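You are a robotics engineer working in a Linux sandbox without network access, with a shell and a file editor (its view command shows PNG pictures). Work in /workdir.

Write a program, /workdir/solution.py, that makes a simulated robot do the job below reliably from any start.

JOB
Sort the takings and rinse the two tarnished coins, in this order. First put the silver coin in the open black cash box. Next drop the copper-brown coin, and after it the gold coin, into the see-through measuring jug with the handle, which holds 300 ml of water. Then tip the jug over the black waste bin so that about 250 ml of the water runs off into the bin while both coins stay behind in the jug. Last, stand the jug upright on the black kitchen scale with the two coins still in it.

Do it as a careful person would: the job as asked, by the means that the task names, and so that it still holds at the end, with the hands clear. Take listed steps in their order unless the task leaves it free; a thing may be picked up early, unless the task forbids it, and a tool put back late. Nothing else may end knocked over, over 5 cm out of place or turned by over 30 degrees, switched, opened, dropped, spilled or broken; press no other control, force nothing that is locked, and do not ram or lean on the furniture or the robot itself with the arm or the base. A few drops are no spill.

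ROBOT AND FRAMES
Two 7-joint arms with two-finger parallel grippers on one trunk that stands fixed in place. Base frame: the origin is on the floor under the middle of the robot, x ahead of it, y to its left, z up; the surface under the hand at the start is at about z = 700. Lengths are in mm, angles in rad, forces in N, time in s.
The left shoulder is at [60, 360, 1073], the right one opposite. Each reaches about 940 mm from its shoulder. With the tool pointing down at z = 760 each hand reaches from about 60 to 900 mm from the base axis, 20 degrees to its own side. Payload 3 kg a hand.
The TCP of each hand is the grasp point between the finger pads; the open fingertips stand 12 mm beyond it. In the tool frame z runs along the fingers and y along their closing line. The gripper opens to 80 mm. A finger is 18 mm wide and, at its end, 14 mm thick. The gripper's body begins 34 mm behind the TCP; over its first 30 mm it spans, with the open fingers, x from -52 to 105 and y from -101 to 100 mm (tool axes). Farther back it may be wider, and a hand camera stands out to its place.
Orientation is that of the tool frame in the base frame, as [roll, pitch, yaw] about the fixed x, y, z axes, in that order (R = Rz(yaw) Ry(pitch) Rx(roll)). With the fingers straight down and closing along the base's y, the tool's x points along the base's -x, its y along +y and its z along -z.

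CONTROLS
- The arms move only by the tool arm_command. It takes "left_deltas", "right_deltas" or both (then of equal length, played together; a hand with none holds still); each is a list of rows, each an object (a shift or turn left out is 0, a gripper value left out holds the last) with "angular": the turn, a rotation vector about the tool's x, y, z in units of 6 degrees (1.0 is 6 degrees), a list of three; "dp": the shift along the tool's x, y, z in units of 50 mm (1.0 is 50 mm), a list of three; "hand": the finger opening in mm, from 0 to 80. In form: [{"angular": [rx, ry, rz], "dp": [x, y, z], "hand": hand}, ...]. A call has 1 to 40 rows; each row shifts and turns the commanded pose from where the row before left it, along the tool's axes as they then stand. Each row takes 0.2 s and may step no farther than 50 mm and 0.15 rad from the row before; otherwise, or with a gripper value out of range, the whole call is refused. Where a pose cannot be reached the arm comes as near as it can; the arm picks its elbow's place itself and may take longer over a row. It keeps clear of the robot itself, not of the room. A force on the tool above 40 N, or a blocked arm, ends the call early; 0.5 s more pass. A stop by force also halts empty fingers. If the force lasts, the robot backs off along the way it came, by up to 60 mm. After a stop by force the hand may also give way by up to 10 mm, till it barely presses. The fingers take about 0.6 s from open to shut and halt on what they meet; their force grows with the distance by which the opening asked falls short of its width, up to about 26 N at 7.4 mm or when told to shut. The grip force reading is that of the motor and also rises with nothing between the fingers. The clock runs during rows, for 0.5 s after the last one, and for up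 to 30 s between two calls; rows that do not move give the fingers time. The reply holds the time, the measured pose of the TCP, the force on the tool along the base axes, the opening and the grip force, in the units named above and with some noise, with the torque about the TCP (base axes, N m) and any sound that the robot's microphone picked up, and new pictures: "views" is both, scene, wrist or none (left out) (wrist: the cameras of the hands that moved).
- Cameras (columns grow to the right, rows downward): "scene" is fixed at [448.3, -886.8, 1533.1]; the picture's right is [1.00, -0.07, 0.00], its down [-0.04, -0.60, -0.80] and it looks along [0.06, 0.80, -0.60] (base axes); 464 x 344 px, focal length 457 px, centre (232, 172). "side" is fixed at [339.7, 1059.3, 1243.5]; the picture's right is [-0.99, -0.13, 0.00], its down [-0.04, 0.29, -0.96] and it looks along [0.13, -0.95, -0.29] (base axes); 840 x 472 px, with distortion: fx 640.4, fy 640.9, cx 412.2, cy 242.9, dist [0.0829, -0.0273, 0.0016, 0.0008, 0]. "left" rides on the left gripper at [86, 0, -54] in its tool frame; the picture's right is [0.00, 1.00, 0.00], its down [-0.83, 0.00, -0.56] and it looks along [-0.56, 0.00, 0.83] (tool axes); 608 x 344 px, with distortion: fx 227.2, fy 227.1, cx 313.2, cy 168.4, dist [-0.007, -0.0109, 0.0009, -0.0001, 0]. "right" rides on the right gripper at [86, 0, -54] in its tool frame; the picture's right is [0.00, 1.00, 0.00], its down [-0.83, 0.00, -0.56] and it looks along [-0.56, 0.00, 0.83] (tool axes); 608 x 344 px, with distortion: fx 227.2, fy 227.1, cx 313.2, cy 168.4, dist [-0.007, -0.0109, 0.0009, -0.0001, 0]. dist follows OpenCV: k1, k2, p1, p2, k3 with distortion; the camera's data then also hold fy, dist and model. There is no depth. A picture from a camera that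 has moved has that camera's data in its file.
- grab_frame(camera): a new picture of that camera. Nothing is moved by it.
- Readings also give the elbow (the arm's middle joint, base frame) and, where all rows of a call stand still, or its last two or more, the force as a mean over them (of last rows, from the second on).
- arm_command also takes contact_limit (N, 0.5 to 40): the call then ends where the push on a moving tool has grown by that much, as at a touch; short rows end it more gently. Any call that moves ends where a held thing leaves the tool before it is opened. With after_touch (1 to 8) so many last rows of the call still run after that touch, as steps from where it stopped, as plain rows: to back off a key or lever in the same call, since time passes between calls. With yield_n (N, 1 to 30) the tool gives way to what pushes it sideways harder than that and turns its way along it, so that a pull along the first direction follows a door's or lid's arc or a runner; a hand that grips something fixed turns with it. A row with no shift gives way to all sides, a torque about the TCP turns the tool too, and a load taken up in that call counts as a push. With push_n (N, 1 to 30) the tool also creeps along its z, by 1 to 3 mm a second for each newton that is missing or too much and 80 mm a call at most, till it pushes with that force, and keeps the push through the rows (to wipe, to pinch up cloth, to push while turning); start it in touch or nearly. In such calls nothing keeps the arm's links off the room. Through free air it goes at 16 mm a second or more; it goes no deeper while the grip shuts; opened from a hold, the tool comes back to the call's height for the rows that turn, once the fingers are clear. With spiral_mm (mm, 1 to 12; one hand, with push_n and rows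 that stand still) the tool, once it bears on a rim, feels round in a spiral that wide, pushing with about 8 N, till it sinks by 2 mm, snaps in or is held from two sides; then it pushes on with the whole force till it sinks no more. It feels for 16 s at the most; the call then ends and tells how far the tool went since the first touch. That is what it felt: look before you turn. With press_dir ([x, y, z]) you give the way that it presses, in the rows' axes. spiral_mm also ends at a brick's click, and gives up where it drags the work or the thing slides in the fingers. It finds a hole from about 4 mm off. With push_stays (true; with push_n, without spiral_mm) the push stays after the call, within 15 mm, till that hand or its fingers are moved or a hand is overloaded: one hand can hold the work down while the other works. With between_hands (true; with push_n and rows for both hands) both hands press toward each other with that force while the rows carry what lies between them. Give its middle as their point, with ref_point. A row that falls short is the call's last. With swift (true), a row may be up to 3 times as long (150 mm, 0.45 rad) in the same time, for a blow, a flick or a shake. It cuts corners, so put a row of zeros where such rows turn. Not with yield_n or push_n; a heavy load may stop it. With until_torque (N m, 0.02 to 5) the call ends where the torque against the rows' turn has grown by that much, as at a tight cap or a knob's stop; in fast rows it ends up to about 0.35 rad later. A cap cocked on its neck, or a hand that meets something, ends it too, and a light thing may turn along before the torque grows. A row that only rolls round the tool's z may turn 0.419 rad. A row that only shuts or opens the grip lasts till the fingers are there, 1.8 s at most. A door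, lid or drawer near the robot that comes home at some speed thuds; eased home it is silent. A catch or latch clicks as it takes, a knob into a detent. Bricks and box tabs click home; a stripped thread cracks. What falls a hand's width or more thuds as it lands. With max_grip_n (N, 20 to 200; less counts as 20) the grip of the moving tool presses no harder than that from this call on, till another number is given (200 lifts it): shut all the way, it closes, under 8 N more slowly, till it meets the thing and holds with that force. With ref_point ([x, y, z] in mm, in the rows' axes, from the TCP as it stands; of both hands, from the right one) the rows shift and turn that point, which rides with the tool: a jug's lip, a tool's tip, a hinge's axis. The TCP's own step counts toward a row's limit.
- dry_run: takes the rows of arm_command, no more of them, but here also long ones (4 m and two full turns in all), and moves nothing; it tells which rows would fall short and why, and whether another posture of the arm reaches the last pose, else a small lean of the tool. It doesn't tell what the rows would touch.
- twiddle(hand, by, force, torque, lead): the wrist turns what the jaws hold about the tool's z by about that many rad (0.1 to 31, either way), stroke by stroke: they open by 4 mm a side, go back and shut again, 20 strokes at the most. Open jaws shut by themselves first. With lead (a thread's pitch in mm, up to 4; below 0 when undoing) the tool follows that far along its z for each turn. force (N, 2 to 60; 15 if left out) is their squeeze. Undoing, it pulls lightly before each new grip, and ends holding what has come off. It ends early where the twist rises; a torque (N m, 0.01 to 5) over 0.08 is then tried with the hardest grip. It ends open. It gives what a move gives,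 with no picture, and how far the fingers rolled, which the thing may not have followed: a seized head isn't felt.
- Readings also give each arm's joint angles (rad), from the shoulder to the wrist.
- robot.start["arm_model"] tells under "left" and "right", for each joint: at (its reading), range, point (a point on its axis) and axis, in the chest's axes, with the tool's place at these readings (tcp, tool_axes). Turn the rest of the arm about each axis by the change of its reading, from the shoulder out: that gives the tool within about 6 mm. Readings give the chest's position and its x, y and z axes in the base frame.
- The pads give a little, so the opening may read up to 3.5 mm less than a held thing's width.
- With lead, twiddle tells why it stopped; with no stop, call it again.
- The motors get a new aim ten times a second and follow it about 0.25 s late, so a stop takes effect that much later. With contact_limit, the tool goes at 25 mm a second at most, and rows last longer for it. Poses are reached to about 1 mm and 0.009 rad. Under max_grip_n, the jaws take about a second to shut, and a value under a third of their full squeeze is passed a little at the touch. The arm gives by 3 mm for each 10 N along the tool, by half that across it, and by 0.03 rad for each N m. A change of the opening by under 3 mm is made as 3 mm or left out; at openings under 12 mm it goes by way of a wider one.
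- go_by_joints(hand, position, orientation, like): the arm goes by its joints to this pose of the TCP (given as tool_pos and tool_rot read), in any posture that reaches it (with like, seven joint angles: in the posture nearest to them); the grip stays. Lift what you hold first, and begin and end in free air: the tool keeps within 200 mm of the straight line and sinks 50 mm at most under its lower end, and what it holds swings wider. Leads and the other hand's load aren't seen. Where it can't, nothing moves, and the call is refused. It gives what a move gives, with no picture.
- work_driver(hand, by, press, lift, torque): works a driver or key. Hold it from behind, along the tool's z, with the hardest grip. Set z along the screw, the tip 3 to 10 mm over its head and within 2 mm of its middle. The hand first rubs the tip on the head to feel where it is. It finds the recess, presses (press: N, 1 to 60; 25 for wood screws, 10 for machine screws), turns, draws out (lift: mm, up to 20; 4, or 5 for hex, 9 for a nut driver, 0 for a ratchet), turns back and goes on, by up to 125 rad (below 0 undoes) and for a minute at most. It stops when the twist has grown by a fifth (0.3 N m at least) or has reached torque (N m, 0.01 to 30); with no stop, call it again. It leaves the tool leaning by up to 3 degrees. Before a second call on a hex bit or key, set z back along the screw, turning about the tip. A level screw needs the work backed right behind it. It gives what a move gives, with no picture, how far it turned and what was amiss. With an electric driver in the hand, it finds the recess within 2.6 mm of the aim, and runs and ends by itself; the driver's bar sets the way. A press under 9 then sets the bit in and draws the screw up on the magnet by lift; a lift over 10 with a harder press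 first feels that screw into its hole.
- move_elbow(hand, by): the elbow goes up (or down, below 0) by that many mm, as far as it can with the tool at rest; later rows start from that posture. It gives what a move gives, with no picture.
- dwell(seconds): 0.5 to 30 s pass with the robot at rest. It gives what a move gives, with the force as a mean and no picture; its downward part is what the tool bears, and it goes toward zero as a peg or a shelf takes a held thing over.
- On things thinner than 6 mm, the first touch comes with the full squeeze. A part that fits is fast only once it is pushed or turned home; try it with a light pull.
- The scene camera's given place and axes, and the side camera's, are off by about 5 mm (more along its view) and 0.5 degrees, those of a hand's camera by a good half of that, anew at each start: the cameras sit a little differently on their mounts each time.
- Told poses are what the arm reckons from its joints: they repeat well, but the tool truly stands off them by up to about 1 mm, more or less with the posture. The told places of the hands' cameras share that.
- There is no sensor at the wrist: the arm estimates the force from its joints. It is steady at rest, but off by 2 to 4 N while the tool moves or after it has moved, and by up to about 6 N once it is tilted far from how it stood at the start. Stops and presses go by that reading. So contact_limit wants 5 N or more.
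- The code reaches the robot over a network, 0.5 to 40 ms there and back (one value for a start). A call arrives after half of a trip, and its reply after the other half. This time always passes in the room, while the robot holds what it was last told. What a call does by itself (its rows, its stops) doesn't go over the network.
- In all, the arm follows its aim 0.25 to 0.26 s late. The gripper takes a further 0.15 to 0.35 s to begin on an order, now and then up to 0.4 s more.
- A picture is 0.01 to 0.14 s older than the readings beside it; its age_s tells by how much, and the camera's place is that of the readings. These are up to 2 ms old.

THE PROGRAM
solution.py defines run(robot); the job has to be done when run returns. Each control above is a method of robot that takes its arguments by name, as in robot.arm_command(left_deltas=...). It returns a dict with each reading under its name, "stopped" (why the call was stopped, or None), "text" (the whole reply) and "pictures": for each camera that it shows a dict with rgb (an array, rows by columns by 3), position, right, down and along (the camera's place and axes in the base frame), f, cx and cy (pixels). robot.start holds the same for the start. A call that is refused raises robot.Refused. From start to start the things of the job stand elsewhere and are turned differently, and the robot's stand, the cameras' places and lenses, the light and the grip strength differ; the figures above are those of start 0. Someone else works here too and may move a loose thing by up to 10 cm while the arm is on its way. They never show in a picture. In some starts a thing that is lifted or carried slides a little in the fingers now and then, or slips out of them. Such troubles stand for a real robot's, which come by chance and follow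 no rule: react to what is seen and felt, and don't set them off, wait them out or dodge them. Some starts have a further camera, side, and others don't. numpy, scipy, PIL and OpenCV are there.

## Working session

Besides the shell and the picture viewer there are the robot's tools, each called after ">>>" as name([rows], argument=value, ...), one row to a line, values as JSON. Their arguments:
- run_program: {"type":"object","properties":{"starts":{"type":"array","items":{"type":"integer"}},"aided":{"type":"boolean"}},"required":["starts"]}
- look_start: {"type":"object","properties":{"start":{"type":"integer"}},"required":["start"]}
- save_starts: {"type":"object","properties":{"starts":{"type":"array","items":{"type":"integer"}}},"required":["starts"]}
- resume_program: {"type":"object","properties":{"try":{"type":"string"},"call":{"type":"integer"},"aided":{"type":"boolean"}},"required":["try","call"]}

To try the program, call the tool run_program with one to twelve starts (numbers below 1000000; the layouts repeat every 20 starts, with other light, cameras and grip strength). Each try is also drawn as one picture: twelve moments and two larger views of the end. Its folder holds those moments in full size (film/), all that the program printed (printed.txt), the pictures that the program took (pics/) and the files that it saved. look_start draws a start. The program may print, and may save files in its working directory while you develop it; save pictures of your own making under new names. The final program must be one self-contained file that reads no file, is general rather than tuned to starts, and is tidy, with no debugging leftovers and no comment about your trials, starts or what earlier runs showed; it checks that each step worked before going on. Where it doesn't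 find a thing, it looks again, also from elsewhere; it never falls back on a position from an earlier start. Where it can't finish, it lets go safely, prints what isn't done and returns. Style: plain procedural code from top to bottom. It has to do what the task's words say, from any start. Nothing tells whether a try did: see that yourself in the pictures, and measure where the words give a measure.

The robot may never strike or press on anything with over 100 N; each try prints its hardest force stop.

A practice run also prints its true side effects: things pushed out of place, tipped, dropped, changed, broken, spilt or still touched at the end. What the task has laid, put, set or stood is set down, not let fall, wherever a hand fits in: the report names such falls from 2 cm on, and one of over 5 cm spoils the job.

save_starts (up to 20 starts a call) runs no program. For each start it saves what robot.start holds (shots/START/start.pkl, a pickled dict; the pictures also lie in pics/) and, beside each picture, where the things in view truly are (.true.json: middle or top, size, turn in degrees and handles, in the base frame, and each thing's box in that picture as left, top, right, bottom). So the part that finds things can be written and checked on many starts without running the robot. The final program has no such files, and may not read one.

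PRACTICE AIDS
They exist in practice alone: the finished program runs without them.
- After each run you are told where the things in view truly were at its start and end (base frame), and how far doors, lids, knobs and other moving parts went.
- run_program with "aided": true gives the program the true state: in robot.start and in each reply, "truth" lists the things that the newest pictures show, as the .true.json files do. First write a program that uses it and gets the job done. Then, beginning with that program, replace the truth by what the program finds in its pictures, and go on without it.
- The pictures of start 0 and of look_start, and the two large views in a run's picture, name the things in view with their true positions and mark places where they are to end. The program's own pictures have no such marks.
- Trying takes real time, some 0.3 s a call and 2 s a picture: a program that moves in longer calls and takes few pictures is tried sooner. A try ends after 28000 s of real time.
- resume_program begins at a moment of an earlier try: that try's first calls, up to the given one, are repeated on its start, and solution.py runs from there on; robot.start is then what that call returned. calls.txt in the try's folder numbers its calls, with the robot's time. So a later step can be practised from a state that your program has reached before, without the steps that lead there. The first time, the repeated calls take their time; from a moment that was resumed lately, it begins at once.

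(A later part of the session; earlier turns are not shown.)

```bash
cd /workdir/dev; cat p5_job.py
```

```text
# ---------------------------------------------------------------- the coins

def holds_coin(w, hand, name):
    return -6.0 < opening(w, hand) - COIN_WIDTH[name] < 0.4


def touch_coin(w, hand, name, width, aim, slant):
    """Bring the fingers down at a coin, looking on the way, till they touch; their pose, or None to try afresh."""
    park(w, other_hand(hand))
    set_opening(w, hand, width)
    pose = aim(thing_frame(w, name)[0], *slant)
    if not travel(w, hand, backed_off(pose, 130)):
        return None
    if check_place(w, "jug") > 12 and np.linalg.norm(w["things"]["jug"][:2] - pose[0][:2]) < 260:
        return None
    for back, leeway in ((130, 12), (28, 6) if width else (80, 6)):
        if not reach(w, hand, [backed_off(pose, back)], step=25) or check_place(w, name, [hand]) > leeway:
            break
        pose = aim(thing_frame(w, name)[0], *slant)
    else:
        reach(w, hand, [raised(pose, 7)], step=8, within=0.7)
        if touch_down(w, hand, raised(pose, -7)) and tool_pose(w, hand)[0][2] < pose[0][2] + (1.5 if width else 3):
            return pose
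    move(w, hand, [backed_off(pose, 130)], step=25)
    return None


def slide_coin(w, name, hand, slant, goal):
    """Draw a coin to a free spot with the tip of the shut fingers."""
    pose = touch_coin(w, hand, name, 0, press_pose, slant)
    if pose:
        p, R = raised(tool_pose(w, hand), -2)
        move(w, hand, [(p, R), (p + goal - thing_frame(w, name)[0], R)], step=4)
        w["things"][name] = at_height(w["things"][name] + tool_pose(w, hand)[0] - p, 0)
        move(w, hand, [raised(tool_pose(w, hand), 8), backed_off(pose, 130)], step=15)


def pick_up_coin(w, name, hand, slant):
    """Pinch the coin by its edge and lift it; False if it is to be tried afresh."""
    pose = touch_coin(w, hand, name, COIN_OPENING, pinch_pose, slant)
    if pose is None:
        return False
    set_opening(w, hand, 0)
    if holds_coin(w, hand, name):
        move(w, hand, [backed_off(pose, 12)], step=4)
    if holds_coin(w, hand, name):
        w["coin"] = hand, name, pose
        move(w, hand, [backed_off(pose, 45)], step=15)
        return True
    set_opening(w, hand, COIN_OPENING)
    move(w, hand, [backed_off(pose, 130)], step=25)
    return False


def fall_risk(w, vessel):
    """A cost for ways on which a coin that slipped would fall far, off the bench or into the wrong vessel."""
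    traps = [(w["things"][trap][:2], radius) for trap, radius in (("jug", 105), ("bin", 150)) if trap != vessel]

    def risk(points):
        by_edge = [max(0, 60 - inside_bench(w, p)) for p in points]
        over = [np.mean(np.linalg.norm(points[:, :2] - middle, axis=1) < radius) for middle, radius in traps]
        return np.mean(by_edge) / 150 + 1.5 * sum(over) + np.mean(points[:, 2] - BENCH) / 800
    return risk


def before_box(w, path):
    """How many poses of a path come before the cash box's tray."""
    origin, axes = thing_frame(w, "box")
    near = [solid_distance("box", (at_height(p, BENCH + 20) - origin) @ axes) < 25 for p, _ in path]
    return max(near.index(True), 1)


def deliver_coin(w, hand, name, vessel):
    """Lay the held coin in the cash box or drop it into the jug; False if it left the fingers before."""
    for _ in range(TRIES):
        if not holds_coin(w, hand, name):
            return False
        way = plan_release(w, hand, name, vessel)[1]
        hover = raised(release_pose(w, vessel, *way), HOVER[vessel])
        path = route(w, hand, hover, hand_balls(25), (name, "tray"), BENCH + 80, fall_risk(w, vessel))
        if path is None:
            raise Failed(f"there is no clear way to the {vessel}")
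        halt = before_box(w, path) if vessel == "box" else len(path)
        arrived = reach(w, hand, path[:halt], step=30, within=5)
        if not arrived or check_place(w, vessel) > 14:
            continue
        pose = release_pose(w, vessel, *way)
        arrived = holds_coin(w, hand, name) and move(w, hand, [*path[halt:], raised(pose, 28)], step=25)
        arrived = arrived and move(w, hand, [pose], step=5, contact_limit=10)
        if not holds_coin(w, hand, name) and pose_error(w, hand, pose) > 8:
            return False
        arrived = arrived or not holds_coin(w, hand, name)
        if arrived:
            set_opening(w, hand, COIN_WIDTH[name] + 11)
            call(w, "dwell", seconds=0.5)
        move(w, hand, [(at_height(tool_pose(w, hand)[0], pose[0][2] + 110), tool_pose(w, hand)[1])], step=20)
        if arrived:
            return True
    raise Failed(f"the {name} coin could not be brought to the {vessel}")


def move_coin(w, name, vessel):
    """Take a coin to its vessel; one that slips is taken again from where it lands."""
    misses = 0
    for _ in range(4 * TRIES):
        value, hand, slant = plan_pinch(w, name, vessel)
        value -= 0.3 * misses
        slide = plan_slide(w, name, vessel, value + 0.15) if value < -1.15 else None
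        if slide:
            slide_coin(w, name, *slide)
            misses = 0
        elif value < -1.8 and np.linalg.norm((w["things"]["jug"] - w["things"][name])[:2]) < 130:
            shift_jug(w, name)
            misses = 0
        elif value < -9:
            break
        elif pick_up_coin(w, name, hand, slant):
            released = deliver_coin(w, hand, name, vessel)
            w["coin"], misses = None, 0
            if coin_arrived(w, hand, name, vessel, released):
                return tick_off(w, name)
        else:
            misses += 1
    if vessel != "box" or not lies_in_box(w, w["things"][name]):
        raise Failed(f"the {name} coin could not be picked up")
    print(f"The {name} coin fell into the cash box and could not be laid down anew.")
    tick_off(w, name)


def tick_off(w, name):
    w["coins"].remove(name)
    del w["things"][name]


# ---------------------------------------------------------------- the jug

def jug_frame(w):
    """The base and axes of the jug in the hand."""
    hand, (p, R) = w["held"]
    tcp, axes = tool_pose(w, hand)
    return tcp - axes @ R.T @ p, axes @ R.T


def jug_has_slid(w):
    return np.linalg.norm(w["held"][1][0] - JUG_GRIP) > 7.5


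def take_jug(w, hand, grip):
    """Grip the jug where it stands and lift it; False if it is to be tried afresh."""
    park(w, other_hand(hand))
    set_opening(w, hand, JUG_OPENING)
    pose = holding(grip, *thing_frame(w, "jug"))
    if not travel(w, hand, backed_off(pose, 130)):
        return False
    for back, leeway in ((130, 15), (62, 8)):
        if not reach(w, hand, [backed_off(pose, back)], step=25) or check_place(w, "jug", [hand]) > leeway:
            return False
        pose = holding(grip, *thing_frame(w, "jug"))
    reach(w, hand, [backed_off(pose, 58)], step=10, within=1.0)
    if move(w, hand, [pose], step=5, contact_limit=8) and pose_error(w, hand, pose) < 5:
        set_opening(w, hand, 0)
        if abs(opening(w, hand) - JUG_GRIP_WIDTH) < 6:
            w["held"] = hand, grip
            if move(w, hand, [raised(pose, 12)], step=3):
                move(w, hand, [raised(pose, 45)], step=10)
            return check_grip(w)
        set_opening(w, hand, JUG_OPENING)
    move(w, hand, [backed_off(pose, 130)], step=15)
    return False


def carry_jug(w, base, yaw):
    """Bring the held jug upright to a place in the air, high over the bench if the way is long."""
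    hand, grip = w["held"]
    lowest = BENCH + JUG_GRIP[2] + 100 if np.linalg.norm((jug_frame(w)[0] - base)[:2]) > 30 else 0.0
    path = route(w, hand, holding(grip, base, about("z", yaw)), hand_balls(50, grip), ("jug",), lowest)
    if path is None:
        raise Failed("there is no clear way for the jug")
    arrived = reach(w, hand, path, step=35, turn=0.12, within=4)
    if not check_grip(w):
        raise Failed("the jug slipped out of the fingers")
    return arrived


def stand_jug(w, base, yaw):
    """Lower the jug from above this place till it stands, let go and draw the fingers out."""
    hand, grip = w["held"]
    pose = holding(grip, base, about("z", yaw))
    move(w, hand, [raised(pose, 15)], step=5, turn=0.05, contact_limit=10)
    stands = touch_down(w, hand, raised(pose, -12)) and tool_pose(w, hand)[0][2] < pose[0][2] + 13
    if not stands and opening(w, hand) > 2:
        move(w, hand, [raised(pose, 45)], step=12)
        check_grip(w)
        return False
    if stands:
        width = opening(w, hand)
        set_opening(w, hand, width + 6)
        set_opening(w, hand, min(width + 28, JUG_OPENING) if width > 30 else 22)
    w["held"], w["things"]["jug"] = None, at_height(base, yaw)
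    pose = tool_pose(w, hand)
    move(w, hand, [backed_off(pose, 62), raised(backed_off(pose, 70), 60)], step=12)
    return True


def restand_jug(w, wanted):
    """Stand the held jug back on the bench: as it hangs, or turned to suit another grip wanted next."""
    base, yaw = plan_restand(w, w["held"], wanted)[1]
    for _ in range(TRIES):
        if (carry_jug(w, base + 45 * UP, yaw) and stand_jug(w, base, yaw)) or not w["held"]:
            return
    raise Failed("the jug could not be stood back on the bench")


def get_jug(w, to_pour):
    """End with the jug in a grip that suits what is left to do, by way of another grip if need be."""
    for _ in range(2 * TRIES):
        plans = plan_grips(w, to_pour)
        if w["held"]:
            restand_jug(w, plans[0][1:])
        stand = [(thing_frame(w, "jug")[0], w["things"]["jug"][2])]
        taking = np.array([standing_merits(w, hand, grip, stand)[0] for _, hand, grip in plans])
        totals = taking + [value for value, _, _ in plans]
        if totals.max() < plans[0][0] + taking.max() - 2 * REGRIP_COST:
            take_jug(w, *plans[np.argmax(taking)][1:])
        elif take_jug(w, *plans[np.argmax(totals)][1:]):
            return
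    raise Failed("the jug could not be picked up")


def shift_jug(w, name):
    """Stand the jug away from a coin that lies at its foot."""
    get_jug(w, to_pour=True)
    w["things"]["jug"] = plan_shift(w, name)
    restand_jug(w, w["held"])


def jug_tilt(w):
    return np.arcsin(jug_frame(w)[1][2, 0])


def tip_jug(w, way, tilt, turn):
    """Turn the jug about its lip to this tilt."""
    hand, grip = w["held"]
    tilts = np.linspace(jug_tilt(w), tilt, 12)[1:]
    return reach(w, hand, [holding(grip, *pour_frame(w, hand, way, t)) for t in tilts], step=20, turn=turn, within=1.0)


def bring_over_bin(w):
    """End with the jug well seated in the fingers and tipped over the bin, short of pouring; the way it is tipped."""
    for spare in reversed(range(TRIES + 1)):
        if not w["held"] or spare > 2 and jug_has_slid(w):
            get_jug(w, to_pour=True)
        if spare > 2 and jug_has_slid(w):
            continue
        hand = w["held"][0]
        way, cameras = plan_pour(w, *w["held"])[1], ("scene", other_hand(hand))
        if not carry_jug(w, pour_frame(w, hand, way, 0.0)[0], way[0]) or spare > 2 and jug_has_slid(w):
            continue
        if check_place(w, "bin", cameras) == 0:
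            if tip_jug(w, way, np.radians(46), 0.06) and check_place(w, "bin", cameras) == 0:
                return way
            if check_grip(w):
                tip_jug(w, way, 0.0, 0.07)
    raise Failed("the jug could not be brought over the bin")


def pour_off(w):
    way = bring_over_bin(w)
    final = np.radians(np.interp(WATER_ML - POUR_ML, KEPT_ML, KEPT_TILT))
    for tilt in (np.radians(62), np.radians(72), final, final):
        if not check_grip(w):
            raise Failed("the jug slipped out of the fingers")
        if jug_tilt(w) < tilt - 0.012:
            tip_jug(w, way, tilt, 0.015)
    call(w, "dwell", seconds=4)
    poured = WATER_ML - np.interp(-np.degrees(jug_tilt(w)), -np.array(KEPT_TILT), KEPT_ML)
    tip_jug(w, way, np.radians(50), 0.05)
    tip_jug(w, way, 0.0, 0.08)
    if poured < POUR_ML - 25:
        raise Failed(f"only about {poured:.0f} ml ran off")


def weigh_jug(w):
    for _ in range(TRIES):
        if not w["held"] or plan_weighing(w, *w["held"])[0] < -2 * REGRIP_COST:
            get_jug(w, to_pour=False)
        hand = w["held"][0]
        base, yaw = plan_weighing(w, *w["held"])[1]
        pan = w["things"]["scale"].copy()
        if not carry_jug(w, base + 60 * UP, yaw):
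            continue
        if check_place(w, "scale") < 15 and stand_jug(w, base + at_height(w["things"]["scale"] - pan, 0), yaw):
            check_place(w, "jug", [hand])
            if np.linalg.norm(w["things"]["jug"][:2] - w["things"]["scale"][:2]) < 30:
                return
    raise Failed("the jug could not be stood on the middle of the scale")


# ---------------------------------------------------------------- the job

def let_go_safely(w):
    """Set what is held down where it was taken."""
    if w["held"]:
        restand_jug(w, w["held"])
    if w["coin"] and holds_coin(w, *w["coin"][:2]):
        hand, name, pose = w["coin"]
        if not (travel(w, hand, backed_off(pose, 130)) and reach(w, hand, [backed_off(pose, 12)], step=20)):
            raise Failed(f"the {name} coin could not be laid back")
        touch_down(w, hand, raised(pose, -7))
        set_opening(w, hand, COIN_OPENING)
        move(w, hand, [backed_off(pose, 130)], step=25)
    w["coin"] = None


def run(robot):
    w = {"robot": robot, "now": dict(robot.start), "arm": {hand: read_arm(robot.start, hand) for hand in HANDS},
         "pad_errors": {hand: [] for hand in HANDS}, "scene_error": (np.zeros(3), np.eye(3)),
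         "bench": np.zeros((0, 2)), "things": {}, "coins": list(COIN_WIDTH), "held": None, "coin": None}
    steps = [("the silver coin into the cash box", move_coin, ("silver", "box")),
             ("the copper coin into the jug", move_coin, ("copper", "jug")),
             ("the gold coin into the jug", move_coin, ("gold", "jug")),
             ("pouring the water off", pour_off, ()),
             ("the jug onto the scale", weigh_jug, ())]
    for _ in range(TRIES):
        try:
            let_go_safely(w)
            survey(w)
            while steps:
                _, step, arguments = steps[0]
                step(w, *arguments)
                print("Done:", steps.pop(0)[0])
            break
        except (Failed, robot.Refused) as reason:
            print(f"Held up: {reason}.")
    if steps:
        print("Not done:", "; ".join(name for name, _, _ in steps))
    try:
        let_go_safely(w)
        for hand in sorted(HANDS, key=lambda hand: -pose_error(w, hand, w["arm"][hand]["rest"])):
            park(w, hand)
    except (Failed, robot.Refused) as reason:
        print(f"The hands are not clear: {reason}.")
```

```bash
cd /workdir/dev; cat p3_sight.py
```

```text
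# ---------------------------------------------------------------- pictures

def ring(radius, z, x=0.0, y=0.0, count=36):
    return np.array([(x + radius * np.cos(a), y + radius * np.sin(a), z) for a in turns(count)])


def block(low, high):
    return np.array(list(product(*np.linspace(low, high, 5).T)))


def handle_part(*path):
    """A piece of the jug's handle through points (x, z)."""
    return np.vstack([ring(1, 0, count=12) @ about("y", lean).T * [5, 10.5, 5] + [x, 0, z]
                      for x, z in path for lean in (0, np.pi / 2)])


# The things as convex parts, each a cloud of points in the thing's own frame.
SHAPES = {
    "jug": [np.vstack([ring(50, 0), ring(59, 144)]),
            np.vstack([ring(55, 110), ring(61, 143), ring(22, 143, -51.5)]),
            handle_part((60, 133), (82, 133)), handle_part((82, 133), (91, 129), (94.5, 119)),
            handle_part((94.5, 119), (94.5, 37))],
    "bin": [np.vstack([ring(95, 0), ring(117, 262), ring(120, 268)])],
    "box": [np.vstack([block((-120, -79, 0), (120, 79, 6)), block((-123, -82, 8), (123, 82, 53))]),
            open_lid()[0] + block((-123, -83, -12), (123, 88, 12)) @ open_lid()[1].T],
    "scale": [np.vstack([ring(14, z, x, y - PAN_OFFSET, 12) for x in (-67, 67) for y in (-93, 93) for z in (4, 17)])],
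}
# Their outlines: the measure that falls there, and the parts that make the silhouette.
FEATURES = {name: [("darkness", parts)] for name, parts in SHAPES.items()}
FEATURES["jug"] = [("blueness", SHAPES["jug"]), ("lightness", [SHAPES["jug"][1][36:]])]


def pad_parts(width):
    return [block((-9, side * (width / 2 + 0.5), -5), (9, side * (width / 2 + 9), 10)) for side in (-1, 1)]


def finger_parts(width):
    return [np.vstack([block((-10, side * (width / 2 + inner), z), (10, side * (width / 2 + outer), z))
                       for z, inner, outer in levels])
            for side in (-1, 1) for levels in (((12, 0, 14), (-4, 0, 15)), ((-2, 6, 16), (-40, 6, 32)))]


def project(view, X):
    """Pixels and depths of points."""
    seen = (X - view["position"]) @ view["axes"]
    return seen[..., :2] / np.maximum(seen[..., 2:], 1.0) * view["focal"] + view["centre"], seen[..., 2]


def doubt(view, depth):
    """By how many pixels the camera's told place and axes may mislead."""
    angle, shift = (0.006, 1.0) if view["camera"] in HANDS else (0.01, 6.0)
    return view["focal"][0] * (angle + shift / depth)


def ramp(values, zero, one):
    return np.clip((values - zero) / (one - zero), 0, 1)


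def sample(image, pixels):
    if not pixels.size:
        return np.zeros(pixels.shape[:-1], image.dtype)
    return cv2.remap(image, np.float32(pixels), None, cv2.INTER_LINEAR)


def rims(view, parts, frame):
    """For each part, the points that span its silhouette."""
    for part in parts:
        X = frame[0] + part @ frame[1].T
        X = X[project(view, X)[1] > 15]
        if len(X) > 3:
            yield X[cv2.convexHull(np.float32(project(view, X)[0]), returnPoints=False)[:, 0]]


def silhouette(view, parts, frame, margin=0):
    mask = np.zeros(view["rgb"].shape[:2], np.uint8)
    for X in rims(view, parts, frame):
        corners = np.int32(np.round(project(view, X)[0]))
        cv2.fillPoly(mask, [corners], 1)
        if margin:
            cv2.polylines(mask, [corners], True, 1, 2 * margin)
    return mask


def make_view(w, camera, picture):
    """An undistorted picture with its camera, its colour measures, and a mask of what the robot leaves free."""
    view = {"camera": camera, "position": np.array(picture["position"], float),
            "axes": np.array([picture["right"], picture["down"], picture["along"]], float).T,
            "focal": np.array([picture["f"], picture.get("fy", picture["f"])]),
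            "centre": np.array([picture["cx"], picture["cy"]]) - 0.5}
    lens = np.vstack([np.c_[np.diag(view["focal"]), view["centre"]], UP])
    rgba = cv2.cvtColor(np.ascontiguousarray(picture["rgb"]), cv2.COLOR_RGB2RGBA)
    rgba = cv2.undistort(rgba, lens, np.array(picture.get("dist", np.zeros(5)), float))
    view["rgb"] = np.float32(rgba[..., :3])
    view["free"] = cv2.erode(np.uint8(rgba[..., 3] == 255), np.ones((5, 5)), borderValue=0)

    red, green, blue = np.log(cv2.GaussianBlur(view["rgb"], None, 0.7) + 12).transpose(2, 0, 1)
    view["blueness"], view["lightness"], view["darkness"] = blue - red, 1.5 * blue, 0.6 * blue - 1.6 * red
    view["wood"] = np.float32((red - blue > 0.75) & (red - green > 0.3) & (green - blue > 0.2))
    dimness = np.median(np.append(red[view["wood"] > 0], 5.0)) - red
    view["black"] = np.float32(ramp(blue - red, -0.85, -0.55) * ramp(dimness, -0.3, 0.7))
    view["clear"] = np.float32(ramp(blue - red, -0.6, -0.05) * ramp(dimness, 0.95, 0.6) * ramp(dimness, -0.7, -0.1))

    if camera in HANDS:
        view["position"] += hand_camera_error(w, view)
        view["free"] &= 1 - silhouette(view, finger_parts(opening(w, camera)), tool_pose(w, camera), 6)
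    else:
        shift, turn = w["scene_error"]
        view["position"], view["axes"] = view["position"] + shift, turn @ view["axes"]
    for hand in set(HANDS) - {camera}:
        middles, radii = arm_balls(w["arm"][hand], joints(w, hand)[None], hand_balls(60))
        for pixel, depth, radius in zip(*project(view, middles[0]), np.maximum(radii, 20)):
            if depth > radius:
                cv2.circle(view["free"], np.int32(pixel), int(view["focal"][0] * radius / depth), 0, -1)
    return view


def hand_camera_error(w, view):
    """How far a hand's camera is off its told place, by where it has seen the empty finger pads so far."""
    hand = view["camera"]
    tcp, axes = tool_pose(w, hand)
    if not w["held"] and not w["coin"] and opening(w, hand) > 20:
        pads = [("darkness", pad_parts(opening(w, hand)))]
        (origin, _), share, _ = fit_shape([view], pads, (tcp, axes), [4, 4, 4, 0, 0, 0], (6, 4, 3, 2, 1, 0, 0))
        if share > 0.55:
            w["pad_errors"][hand].append((tcp - origin) @ axes)
    return axes @ np.median(w["pad_errors"][hand] or [np.zeros(3)], 0)


def outline(view, parts, frame, spacing):
    """Evenly spaced points of a shape's silhouette, with their pixels and outward normals."""
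    points, normals = [np.zeros((0, 3))], [np.zeros((0, 2))]
    for X in rims(view, parts, frame):
        X = np.vstack([X, X[0]])
        pixels, depths = project(view, X)
        sides = np.diff(pixels, axis=0)
        lengths = np.linalg.norm(sides, axis=1) + 1e-9
        knots = np.r_[0, np.cumsum(lengths)]
        at = np.arange(spacing / 2, knots[-1], spacing)
        weighted = np.stack([np.interp(at, knots, c / depths) for c in (*X.T, 1)], 1)
        points.append(weighted[:, :3] / weighted[:, 3:])
        normals.append((sides[:, ::-1] * [1, -1] / lengths[:, None])[np.searchsorted(knots, at) - 1])
    points, normals = np.vstack(points), np.vstack(normals)
    pixels = project(view, points)[0]
    keep = sample(view["free"] & (1 - silhouette(view, parts, frame)), (pixels + 2 * normals)[None])[0] > 0
    return points[keep], pixels[keep], normals[keep]


def find_edges(view, measure, parts, frame, reach):
    """Near the silhouette, the edges where the measure falls outward: their strengths, offsets, doubts (px)
    and points, and how each offset changes with a shift of its point."""
    points, pixels, normals = outline(view, parts, frame, 4.0)
    depths = project(view, points)[1]
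    doubts = doubt(view, depths)
    steps = np.outer(2 * doubts + view["focal"][0] * reach / depths, np.linspace(-1, 1, 41))
    gaps = np.maximum(steps[:, 21:22], 1.2)
    inner, outer = (sample(view[measure], pixels[:, None] + (steps + side * gaps)[..., None] * normals[:, None])
                    for side in (-1, 1))
    fall = np.maximum(inner - outer, 0)
    peaks = fall * (fall >= ndimage.maximum_filter1d(fall, 5))
    strengths = peaks ** 2 / (peaks ** 2 + 0.15 ** 2) * np.exp(-2 * np.linspace(-1, 1, 41) ** 2)
    strengths *= sample(view["free"], pixels[:, None] + (steps + gaps)[..., None] * normals[:, None])
    best = np.arange(len(points)), strengths.argmax(1)
    slopes = np.c_[normals * view["focal"], -np.sum(normals * (pixels - view["centre"]), 1)] / depths[:, None]
    return strengths[best], steps[best], doubts, points, slopes @ view["axes"].T


def fit_shape(views, features, frame, spreads, reaches, pivot=(0, 0, 0)):
    """Shift and turn a shape, by about `spreads` along and round its own axes, onto the edges in the views.

    Gives its frame, the share of its outline that lies on an edge, and that outline's length (px).
    """
    total, share, length = np.zeros(6), 0.0, 0
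    for reach in reaches:
        found = [find_edges(view, measure, parts, frame, reach) for view in views for measure, parts in features]
        strengths, offsets, doubts, points, slopes = map(np.concatenate, zip(*found))
        middle = frame[0] + frame[1] @ pivot
        J = np.c_[slopes @ frame[1], np.cross(points - middle, slopes) @ frame[1]] * spreads
        weighted = J.T * strengths / (10 * doubts ** 2)
        step = np.linalg.solve(weighted @ J + np.eye(6), weighted @ offsets - total)
        total += step
        axes = frame[1] @ Rotation.from_rotvec((step * spreads)[3:]).as_matrix()
        frame = middle + frame[1] @ (step * spreads)[:3] - axes @ pivot, axes
        share, length = strengths.sum() / (len(points) + 10), 4 * len(points)
    return frame, share, length


def level_grid(middle, half, step, z):
    xs, ys = (c + np.arange(-round(half / step), round(half / step) + 1) * step for c in middle[:2])
    return np.stack([*np.meshgrid(xs, ys, indexing="ij"), np.full((len(xs), len(ys)), z)], -1)


def find_discs(view, middle, half, z):
    """Round marks of a coin's size on a level: their places, widths, roundness, colours and ground colours."""
    blur = np.linalg.norm(view["position"] - at_height(middle, z)) / view["focal"][0]
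    step = np.clip(0.7 * blur, 0.5, 1.5)
    grid = level_grid(middle, half, step, z)
    pixels = project(view, grid)[0]
    image = cv2.GaussianBlur(np.log(sample(view["rgb"], pixels) + 12), None, 1.0)
    seen = cv2.erode(sample(view["free"], pixels), np.ones((7, 7)))
    along_x, along_y = np.gradient(image, axis=(0, 1))
    slope = along_x + 1j * along_y
    grain = seen * np.sum(slope ** 2, 2) / (np.sum(np.abs(slope) ** 2, 2) + 0.03 ** 2)
    radial = level_grid((0, 0), 22, step, 0) @ [1, 1j, 0]
    widths, roundness = np.arange(18.0, 30.0), []
    for width in widths:
        band = np.exp(-((np.abs(radial) - width / 2) / step) ** 2)
        kernel = band * np.exp(2j * np.angle(radial)) / band.sum()
        roundness.append(sum(cv2.filter2D(np.float32(part(grain)), -1, part(kernel)) for part in (np.real, np.imag)))
    roundness = np.array(roundness)
    best = roundness.max(0)
    discs = []
    for i, j in np.argwhere((best > 0.55) & (best == ndimage.maximum_filter(best, int(16 / step)))):
        around = sample(image, (np.array([j, i]) + ring(1, 0)[:, :2] * np.array([3, 5, 7, 18, 21])[:, None, None] / step))
        depth = np.linalg.norm(view["position"] - grid[i, j])
        weights = np.maximum(roundness[:, i, j] - 0.8 * best[i, j], 0)
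        discs.append({"place": at_height(grid[i, j], 0), "width": weights @ widths / weights.sum(), "roundness": best[i, j],
                      "colour": np.median(around[:3], (0, 1)), "warmth": np.percentile(around[3:] @ [1, 0, -1], 65),
                      "blur": depth / view["focal"][0], "doubt": doubt(view, depth) * depth / view["focal"][0]})
    return discs


# ---------------------------------------------------------------- finding things

# For each thing: its colour and the heights at which it is sought.
LOOKS = {"bin": ("black", (15, 130, 250)), "jug": ("clear", (10, 70, 130)),
         "scale": ("black", (9,)), "box": ("black", (8, 45, 120, 190))}


def uncovered(w, view, name):
    """The view without what the jug in the hand and the known things in front hide of a thing."""
    def distance(other):
        return np.linalg.norm(thing_frame(w, other)[0] + UP * SHAPES[other][0][:, 2].mean() - view["position"])

    free = view["free"].copy()
    for other in SHAPES.keys() & w["things"].keys() - {name}:
        if other == "jug" and w["held"]:
            free &= 1 - silhouette(view, SHAPES["jug"], jug_frame(w), 6)
        elif name not in w["things"] or distance(other) < distance(name):
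            free &= 1 - silhouette(view, SHAPES[other], thing_frame(w, other), 3)
    return dict(view, free=free)


def likely_places(views, name, middle, half):
    """Where the views agree best on a body of the thing's colour and cross sections."""
    colour, levels = LOOKS[name]
    step, margin = (4, 34) if name == "jug" else (8, 28)
    yaws, scores = turns(1 if name == "bin" else 24), 0
    for z in levels:
        grid = level_grid(middle, half + step * margin, step, BENCH + z)
        total, count = 0.2 * np.log(0.3), 0.2
        for view in views:
            pixels = project(view, grid)[0]
            seen = sample(view["free"], pixels)
            total, count = total + seen * np.log(sample(view[colour], pixels) + 0.05), count + seen
        filled = np.float32(np.exp(total / count))
        outside = solid_distance(name, level_grid((0, 0), step * margin, step, z) @ about("z", yaws[:, None])[:, None])
        bands = -outside * np.exp(-(outside / (4 * step)) ** 2)
        scores += np.array([cv2.filter2D(filled, -1, np.maximum(band, 0) / band[band > 0].sum()
                                         - np.minimum(band, 0) / band[band < 0].sum()) for band in bands])
    grid, scores = grid[margin:-margin, margin:-margin], scores[:, margin:-margin, margin:-margin]
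    peaks = scores == ndimage.maximum_filter(scores, (24 if name == "jug" else 7, 11, 11), mode=("wrap", "nearest", "nearest"))
    return [at_height(grid[i, j], yaws[k]) for k, i, j in np.argwhere(peaks)[np.argsort(-scores[peaks])[:8 if name == "box" else 3]]]


def fit_place(w, views, name, place):
    """The place near this one that suits the views best: (evidence for it, share of its outline found, place)."""
    frame = place_frame(place, ground(w, place) if name == "jug" else BENCH)
    spreads = [30, 30, 0, 0, 0, 0 if name == "bin" else 0.3]
    (origin, axes), share, length = fit_shape(views, FEATURES[name], frame, spreads, (30, 20, 12, 5, 0, 0))
    return (share - 0.3) * length, share, at_height(origin, bearing(axes[:, 0]))


def moved_by(old, new):
    return np.linalg.norm(new[:2] - old[:2]) + 40 * abs(wrap(new[2] - old[2]))


def display_light(views, place):
    """How bright the views show the spot where a scale at this place has its display."""
    origin, axes = place_frame(place, BENCH + SCALE_HEIGHT)
    spot = origin + block((-25, -110, 0), (25, -96, 0))[None] @ axes.T
    lights = [sample(view["rgb"][..., 1], project(view, spot)[0])[sample(view["free"], project(view, spot)[0]) > 0]
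              for view in views]
    return np.median(np.concatenate([*lights, [0]]))


def turned_jug(w, views, place):
    """This place with the yaw at which the views show the jug's spout and handle best."""
    def support(yaw):
        frame = place_frame(at_height(place, yaw), ground(w, place))
        return sum(find_edges(view, "blueness", SHAPES["jug"], frame, 5)[0].sum() for view in views)

    return at_height(place, max(turns(30), key=support))


def find_thing(w, views, name, middle, half):
    """The place of the jug, box, bin or scale within `half` of a point; None if it is not seen there."""
    views = [uncovered(w, view, name) for view in views]
    guesses, known = likely_places(views, name, middle, half), w["things"].get(name)
    if known is not None:
        guesses += [known, at_height(guesses[0], known[2])]
    fits = [fit_place(w, views, name, place) for place in guesses]
    if name == "jug":
        fits.append(fit_place(w, views, name, turned_jug(w, views, max(fits, key=lambda fit: fit[0])[2])))
    if known is not None:
        fits = [(evidence * (0.8 + 0.2 * np.cos(place[2] - known[2])) / (1 + moved_by(known, place) / 800), share, place)
                for evidence, share, place in fits]
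    _, share, place = max(fits, key=lambda fit: fit[0])
    w["last"] = _, share
    if share < 0.45:
        return None
    if name == "scale":
        ways = place, place + [0, 0, np.pi] - 2 * PAN_OFFSET * heading(place[2] + np.pi / 2)
        if known is not None:
            return max(ways, key=lambda way: np.cos(way[2] - known[2]))
        return max(ways, key=lambda way: display_light(views, way))
    return place


def find_bench(w, views):
    """The outline of the bench's wooden top, as far as it has been seen."""
    grid, views = level_grid(SEARCH_MIDDLE, SEARCH_HALF + 200, 8, BENCH), [uncovered(w, view, "bench") for view in views]
    wood, seen = (sum(sample(view["free"] * view[key], project(view, grid)[0]) for view in views)
                  for key in ("wood", "free"))
    top = grid[ndimage.binary_opening(wood > 0.7 * seen + 0.5, iterations=2), :2]
    return cv2.convexHull(np.float32(np.vstack([w["bench"], top])))[:, 0]


def inside_bench(w, point):
    return cv2.pointPolygonTest(w["bench"], (float(point[0]), float(point[1])), True)


def coin_likeness(disc, name):
    """How well a round mark suits a coin by its size and colour; glare pales the colour or wipes it out."""
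    tints = np.outer(np.linspace(0.55, 1.1, 6), COIN_TINT[name])
    tint = np.exp(-np.sum((np.diff(disc["colour"]) - tints) ** 2, 1).min() / 0.035)
    size = np.exp(-((disc["width"] - COIN_WIDTH[name] - 0.7 * disc["blur"]) / 3.5) ** 2)
    return ramp(disc["roundness"], 0.55, 0.85) * size * (0.5 if disc["colour"][0] > 5.5 else tint)


def find_coins(w, views, middle, half, boxed=False):
    """The places of the coins still to be moved that lie within `half` of a point: on the bench, or in the cash box."""
    names, views = w["coins"], [uncovered(w, view, "box" if boxed else "bench") for view in views]
    found = [find_discs(view, middle, half, BENCH + BOX_FLOOR * boxed + 2) for view in views]
    places, votes = [], []
    for place in (disc["place"] for disc in sorted(sum(found, []), key=lambda disc: disc["doubt"])):
        if inside_bench(w, place) < -12 or lies_in_box(w, place) != boxed or any(moved_by(place, p) < 20 for p in places):
            continue
        vote = np.zeros(len(names))
        for view, discs in zip(views, found):
            near = [disc for disc in discs if moved_by(place, disc["place"]) < 5 + 1.5 * disc["doubt"]]
            pixel, depth = project(view, at_height(place, BENCH)[None, None])
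            weight = np.clip(2.5 * view["focal"][0] / max(depth[0, 0], 1), 0.5, 2.0)
            if near:
                on_wood = max(0.4 if half < SEARCH_HALF else 0.15, ramp(near[0]["warmth"], 0.45, 0.75))
                vote += weight * (1 if boxed else on_wood) * np.array([coin_likeness(near[0], name) for name in names])
            else:
                vote -= 0.25 * weight * sample(view["free"], pixel)[0, 0]
        places.append(place)
        votes.append(vote / [1 + (moved_by(w["things"].get(name, place), place) / 350) ** 2 for name in names])
    votes = np.reshape(votes, (len(places), len(names)))
    w["last"] = list(zip(places, votes))
    return {names[n]: places[p] for p, n in zip(*linear_sum_assignment(-np.maximum(votes, 0))) if votes[p, n] > 0.45}


def find_silver_in_box(w, views):
    return {name: place for name, place in find_coins(w, views, w["things"]["box"], 150, True).items() if name == "silver"}


def true_up_scene_camera(w, view):
    """Correct the scene camera's place and axes by the black things, as the hands' cameras found them."""
    frames = {name: thing_frame(w, name) for name in ("bin", "box", "scale")}
    parts = [origin - view["position"] + part @ axes.T for name, (origin, axes) in frames.items() for part in SHAPES[name]]
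    (origin, axes), share, _ = fit_shape([view], [("darkness", parts)], (view["position"], np.eye(3)),
                                         [8, 8, 8, 0.01, 0.01, 0.01], (15, 8, 4, 0, 0))
    w["last"] = share
    if share > 0.4:
        shift, turn = w["scene_error"]
        w["scene_error"] = shift + axes.T @ (view["position"] - origin), axes.T @ turn


def coin_in_jug(w, view, name):
    """Whether the view through the jug's mouth shows the coin's colour under the water."""
    place = w["things"]["jug"]
    grid = level_grid(place, 44, 1.0, BENCH + 6)
    pixels = project(view, grid)[0]
    mouth = view["free"] & silhouette(view, [ring(57, JUG_HEIGHT)], place_frame(place))
    floor = (np.linalg.norm(grid[..., :2] - place[:2], axis=-1) < 44) & (sample(mouth, pixels) > 0)
    if floor.sum() < 1500:
        return False
    tints = np.diff(np.log(cv2.GaussianBlur(sample(view["rgb"], pixels), None, 1.5) + 12))
    redder, yellower = (np.median(tints[floor], 0) - tints).transpose(2, 0, 1)
    marks = floor & (redder + yellower > 0.2) & ((yellower > redder) == (name == "gold"))
    return 7 < ndimage.distance_transform_edt(marks).max() < 17


# ---------------------------------------------------------------- looking

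# Where the hands look over the bench from: (x, y toward the hand's own side, z, yaw toward that side, lean).
SURVEY_ROUNDS = (((420, 170, 1200, 0.1, -0.25), (650, 200, 1180, -0.05, -0.22)),
                 ((470, 330, 1150, -0.5, 0.0), (540, 40, 1110, -0.6, -0.1)),
                 ((380, 0, 1110, 0.5, 0.1), (620, 380, 1150, -1.0, -0.1)))


def take_views(w, cameras):
    return [make_view(w, camera, call(w, "grab_frame", camera=camera)["pictures"][camera]) for camera in cameras]


def find_all(w, views):
    """Find the things and the coins still to be moved; the names of those not found."""
    known, w["things"] = w["things"], {}
    for name in LOOKS:
        place = find_thing(w, views, name, SEARCH_MIDDLE, SEARCH_HALF)
        if place is not None:
            w["things"][name] = place
    missing = [name for name in LOOKS if name not in w["things"]]
    w["things"] = known | w["things"]
    w["bench"] = find_bench(w, views)
    coins = find_coins(w, views, SEARCH_MIDDLE, SEARCH_HALF)
    if "silver" in w["coins"] and "silver" in known and "silver" not in coins:
        coins |= find_silver_in_box(w, views)
    w["things"].update(coins)
    return missing + [name for name in w["coins"] if name not in coins]


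def survey(w):
    """Look over the whole bench, from more places as long as something is missing."""
    for hand in HANDS:
        set_opening(w, hand, 80)
    views = take_views(w, ("scene", *HANDS))
    for poses in SURVEY_ROUNDS:
        for hand, side in zip(HANDS, (1, -1)):
            park(w, other_hand(hand))
            for x, y, z, yaw, lean in poses:
                travel(w, hand, (np.array([x, side * y, z], float), tool_down(side * yaw, lean)))
                views += take_views(w, [hand])
        missing = find_all(w, views)
        if not missing:
            true_up_scene_camera(w, views[0])
            return
    raise Failed("these were not found: " + ", ".join(missing))


def check_place(w, name, cameras=("scene", *HANDS)):
    """Look again for a thing near where it was; how far its place had to be changed."""
    old, views = w["things"][name], take_views(w, cameras)
    if name in COIN_WIDTH:
        place = find_coins(w, views, old, 125, lies_in_box(w, old)).get(name)
    else:
        place = find_thing(w, views, name, old, 110)
    if place is None:
        in_view = [outline(uncovered(w, view, name), SHAPES[name], thing_frame(w, name), 4.0)[0]
                   for view in views if name in SHAPES]
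        hidden = len(np.vstack(in_view)) < 60 if name in SHAPES else lies_in_box(w, old)
        if hidden:
            return 0.0
        raise Failed(f"the {name} is not where it was")
    if name in ("bin", "box") and moved_by(old, place) < 15:
        return 0.0
    w["things"][name] = place
    return moved_by(old, place)


def check_grip(w):
    """See how the jug sits in the fingers; False if it has left them."""
    hand, (point, turn) = w["held"]
    if opening(w, hand) < 2:
        base, axes = jug_frame(w)
        w["held"], w["things"]["jug"] = None, at_height(base, bearing(axes[:, 0]))
        move(w, hand, [raised(tool_pose(w, hand), 60)], step=15)
        return False
    point = at_height((JUG_GRIP[0] + (opening(w, hand) - JUG_GRIP_WIDTH) / 2) * heading(bearing(point)), point[2])
    by_wall, views, fits = opening(w, hand) < 30, take_views(w, [hand]), []
    w["held"] = hand, (point, turn)
    base, axes = jug_frame(w)
    spreads = [2, 2, 8, 0.03, 0.03, 0.2] if by_wall else [2, 0, 5, 0, 0.03, 0]
    for twist, sunk in product((0, 0.45, -0.45), (0, 12, 24, 36)) if by_wall else ((0, 0), (0, 10)):
        guess = base - sunk * axes[:, 2], axes @ about("z", twist)
        pivot = UP * point[2] if by_wall else point
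        fits.append(fit_shape(views, FEATURES["jug"], guess, spreads, (12, 8, 5, 3, 1, 0), pivot))
    (base, axes), share, _ = max(fits, key=lambda fit: fit[1])
    if share > 0.25:
        tcp, R = tool_pose(w, hand)
        w["held"] = hand, ((tcp - base) @ axes, axes.T @ R)
    return True


def coin_arrived(w, hand, name, vessel, released):
    """Look where a coin went from the fingers: True if into its vessel as meant, False if it has to be taken again."""
    spot = at_height(tool_pose(w, hand)[0], BENCH)
    w["things"][name], yaws = at_height(spot, 0), [None, None]
    for look in range(TRIES + 1):
        if look or not released:
            set_opening(w, hand, COIN_OPENING)
            target, slant = (thing_frame(w, vessel)[0], -0.1) if look % 2 else (spot, 0.35)
            yaws[look % 2] = go_and_look(w, hand, target, slant, yaws[look % 2])
        views = take_views(w, [hand])
        boxed = find_silver_in_box(w, views) if vessel == "box" else {}
        place = (boxed or find_coins(w, views, spot, 250)).get(name)
        if place is not None:
            w["things"][name] = place
            return released and name in boxed
        if vessel == "jug" and coin_in_jug(w, views[0], name):
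            return True
    if released or vessel == "jug" and np.linalg.norm((spot - w["things"]["jug"])[:2]) < 35:
        return True
    raise Failed(f"the {name} coin slipped out of the fingers and is not to be seen")
```

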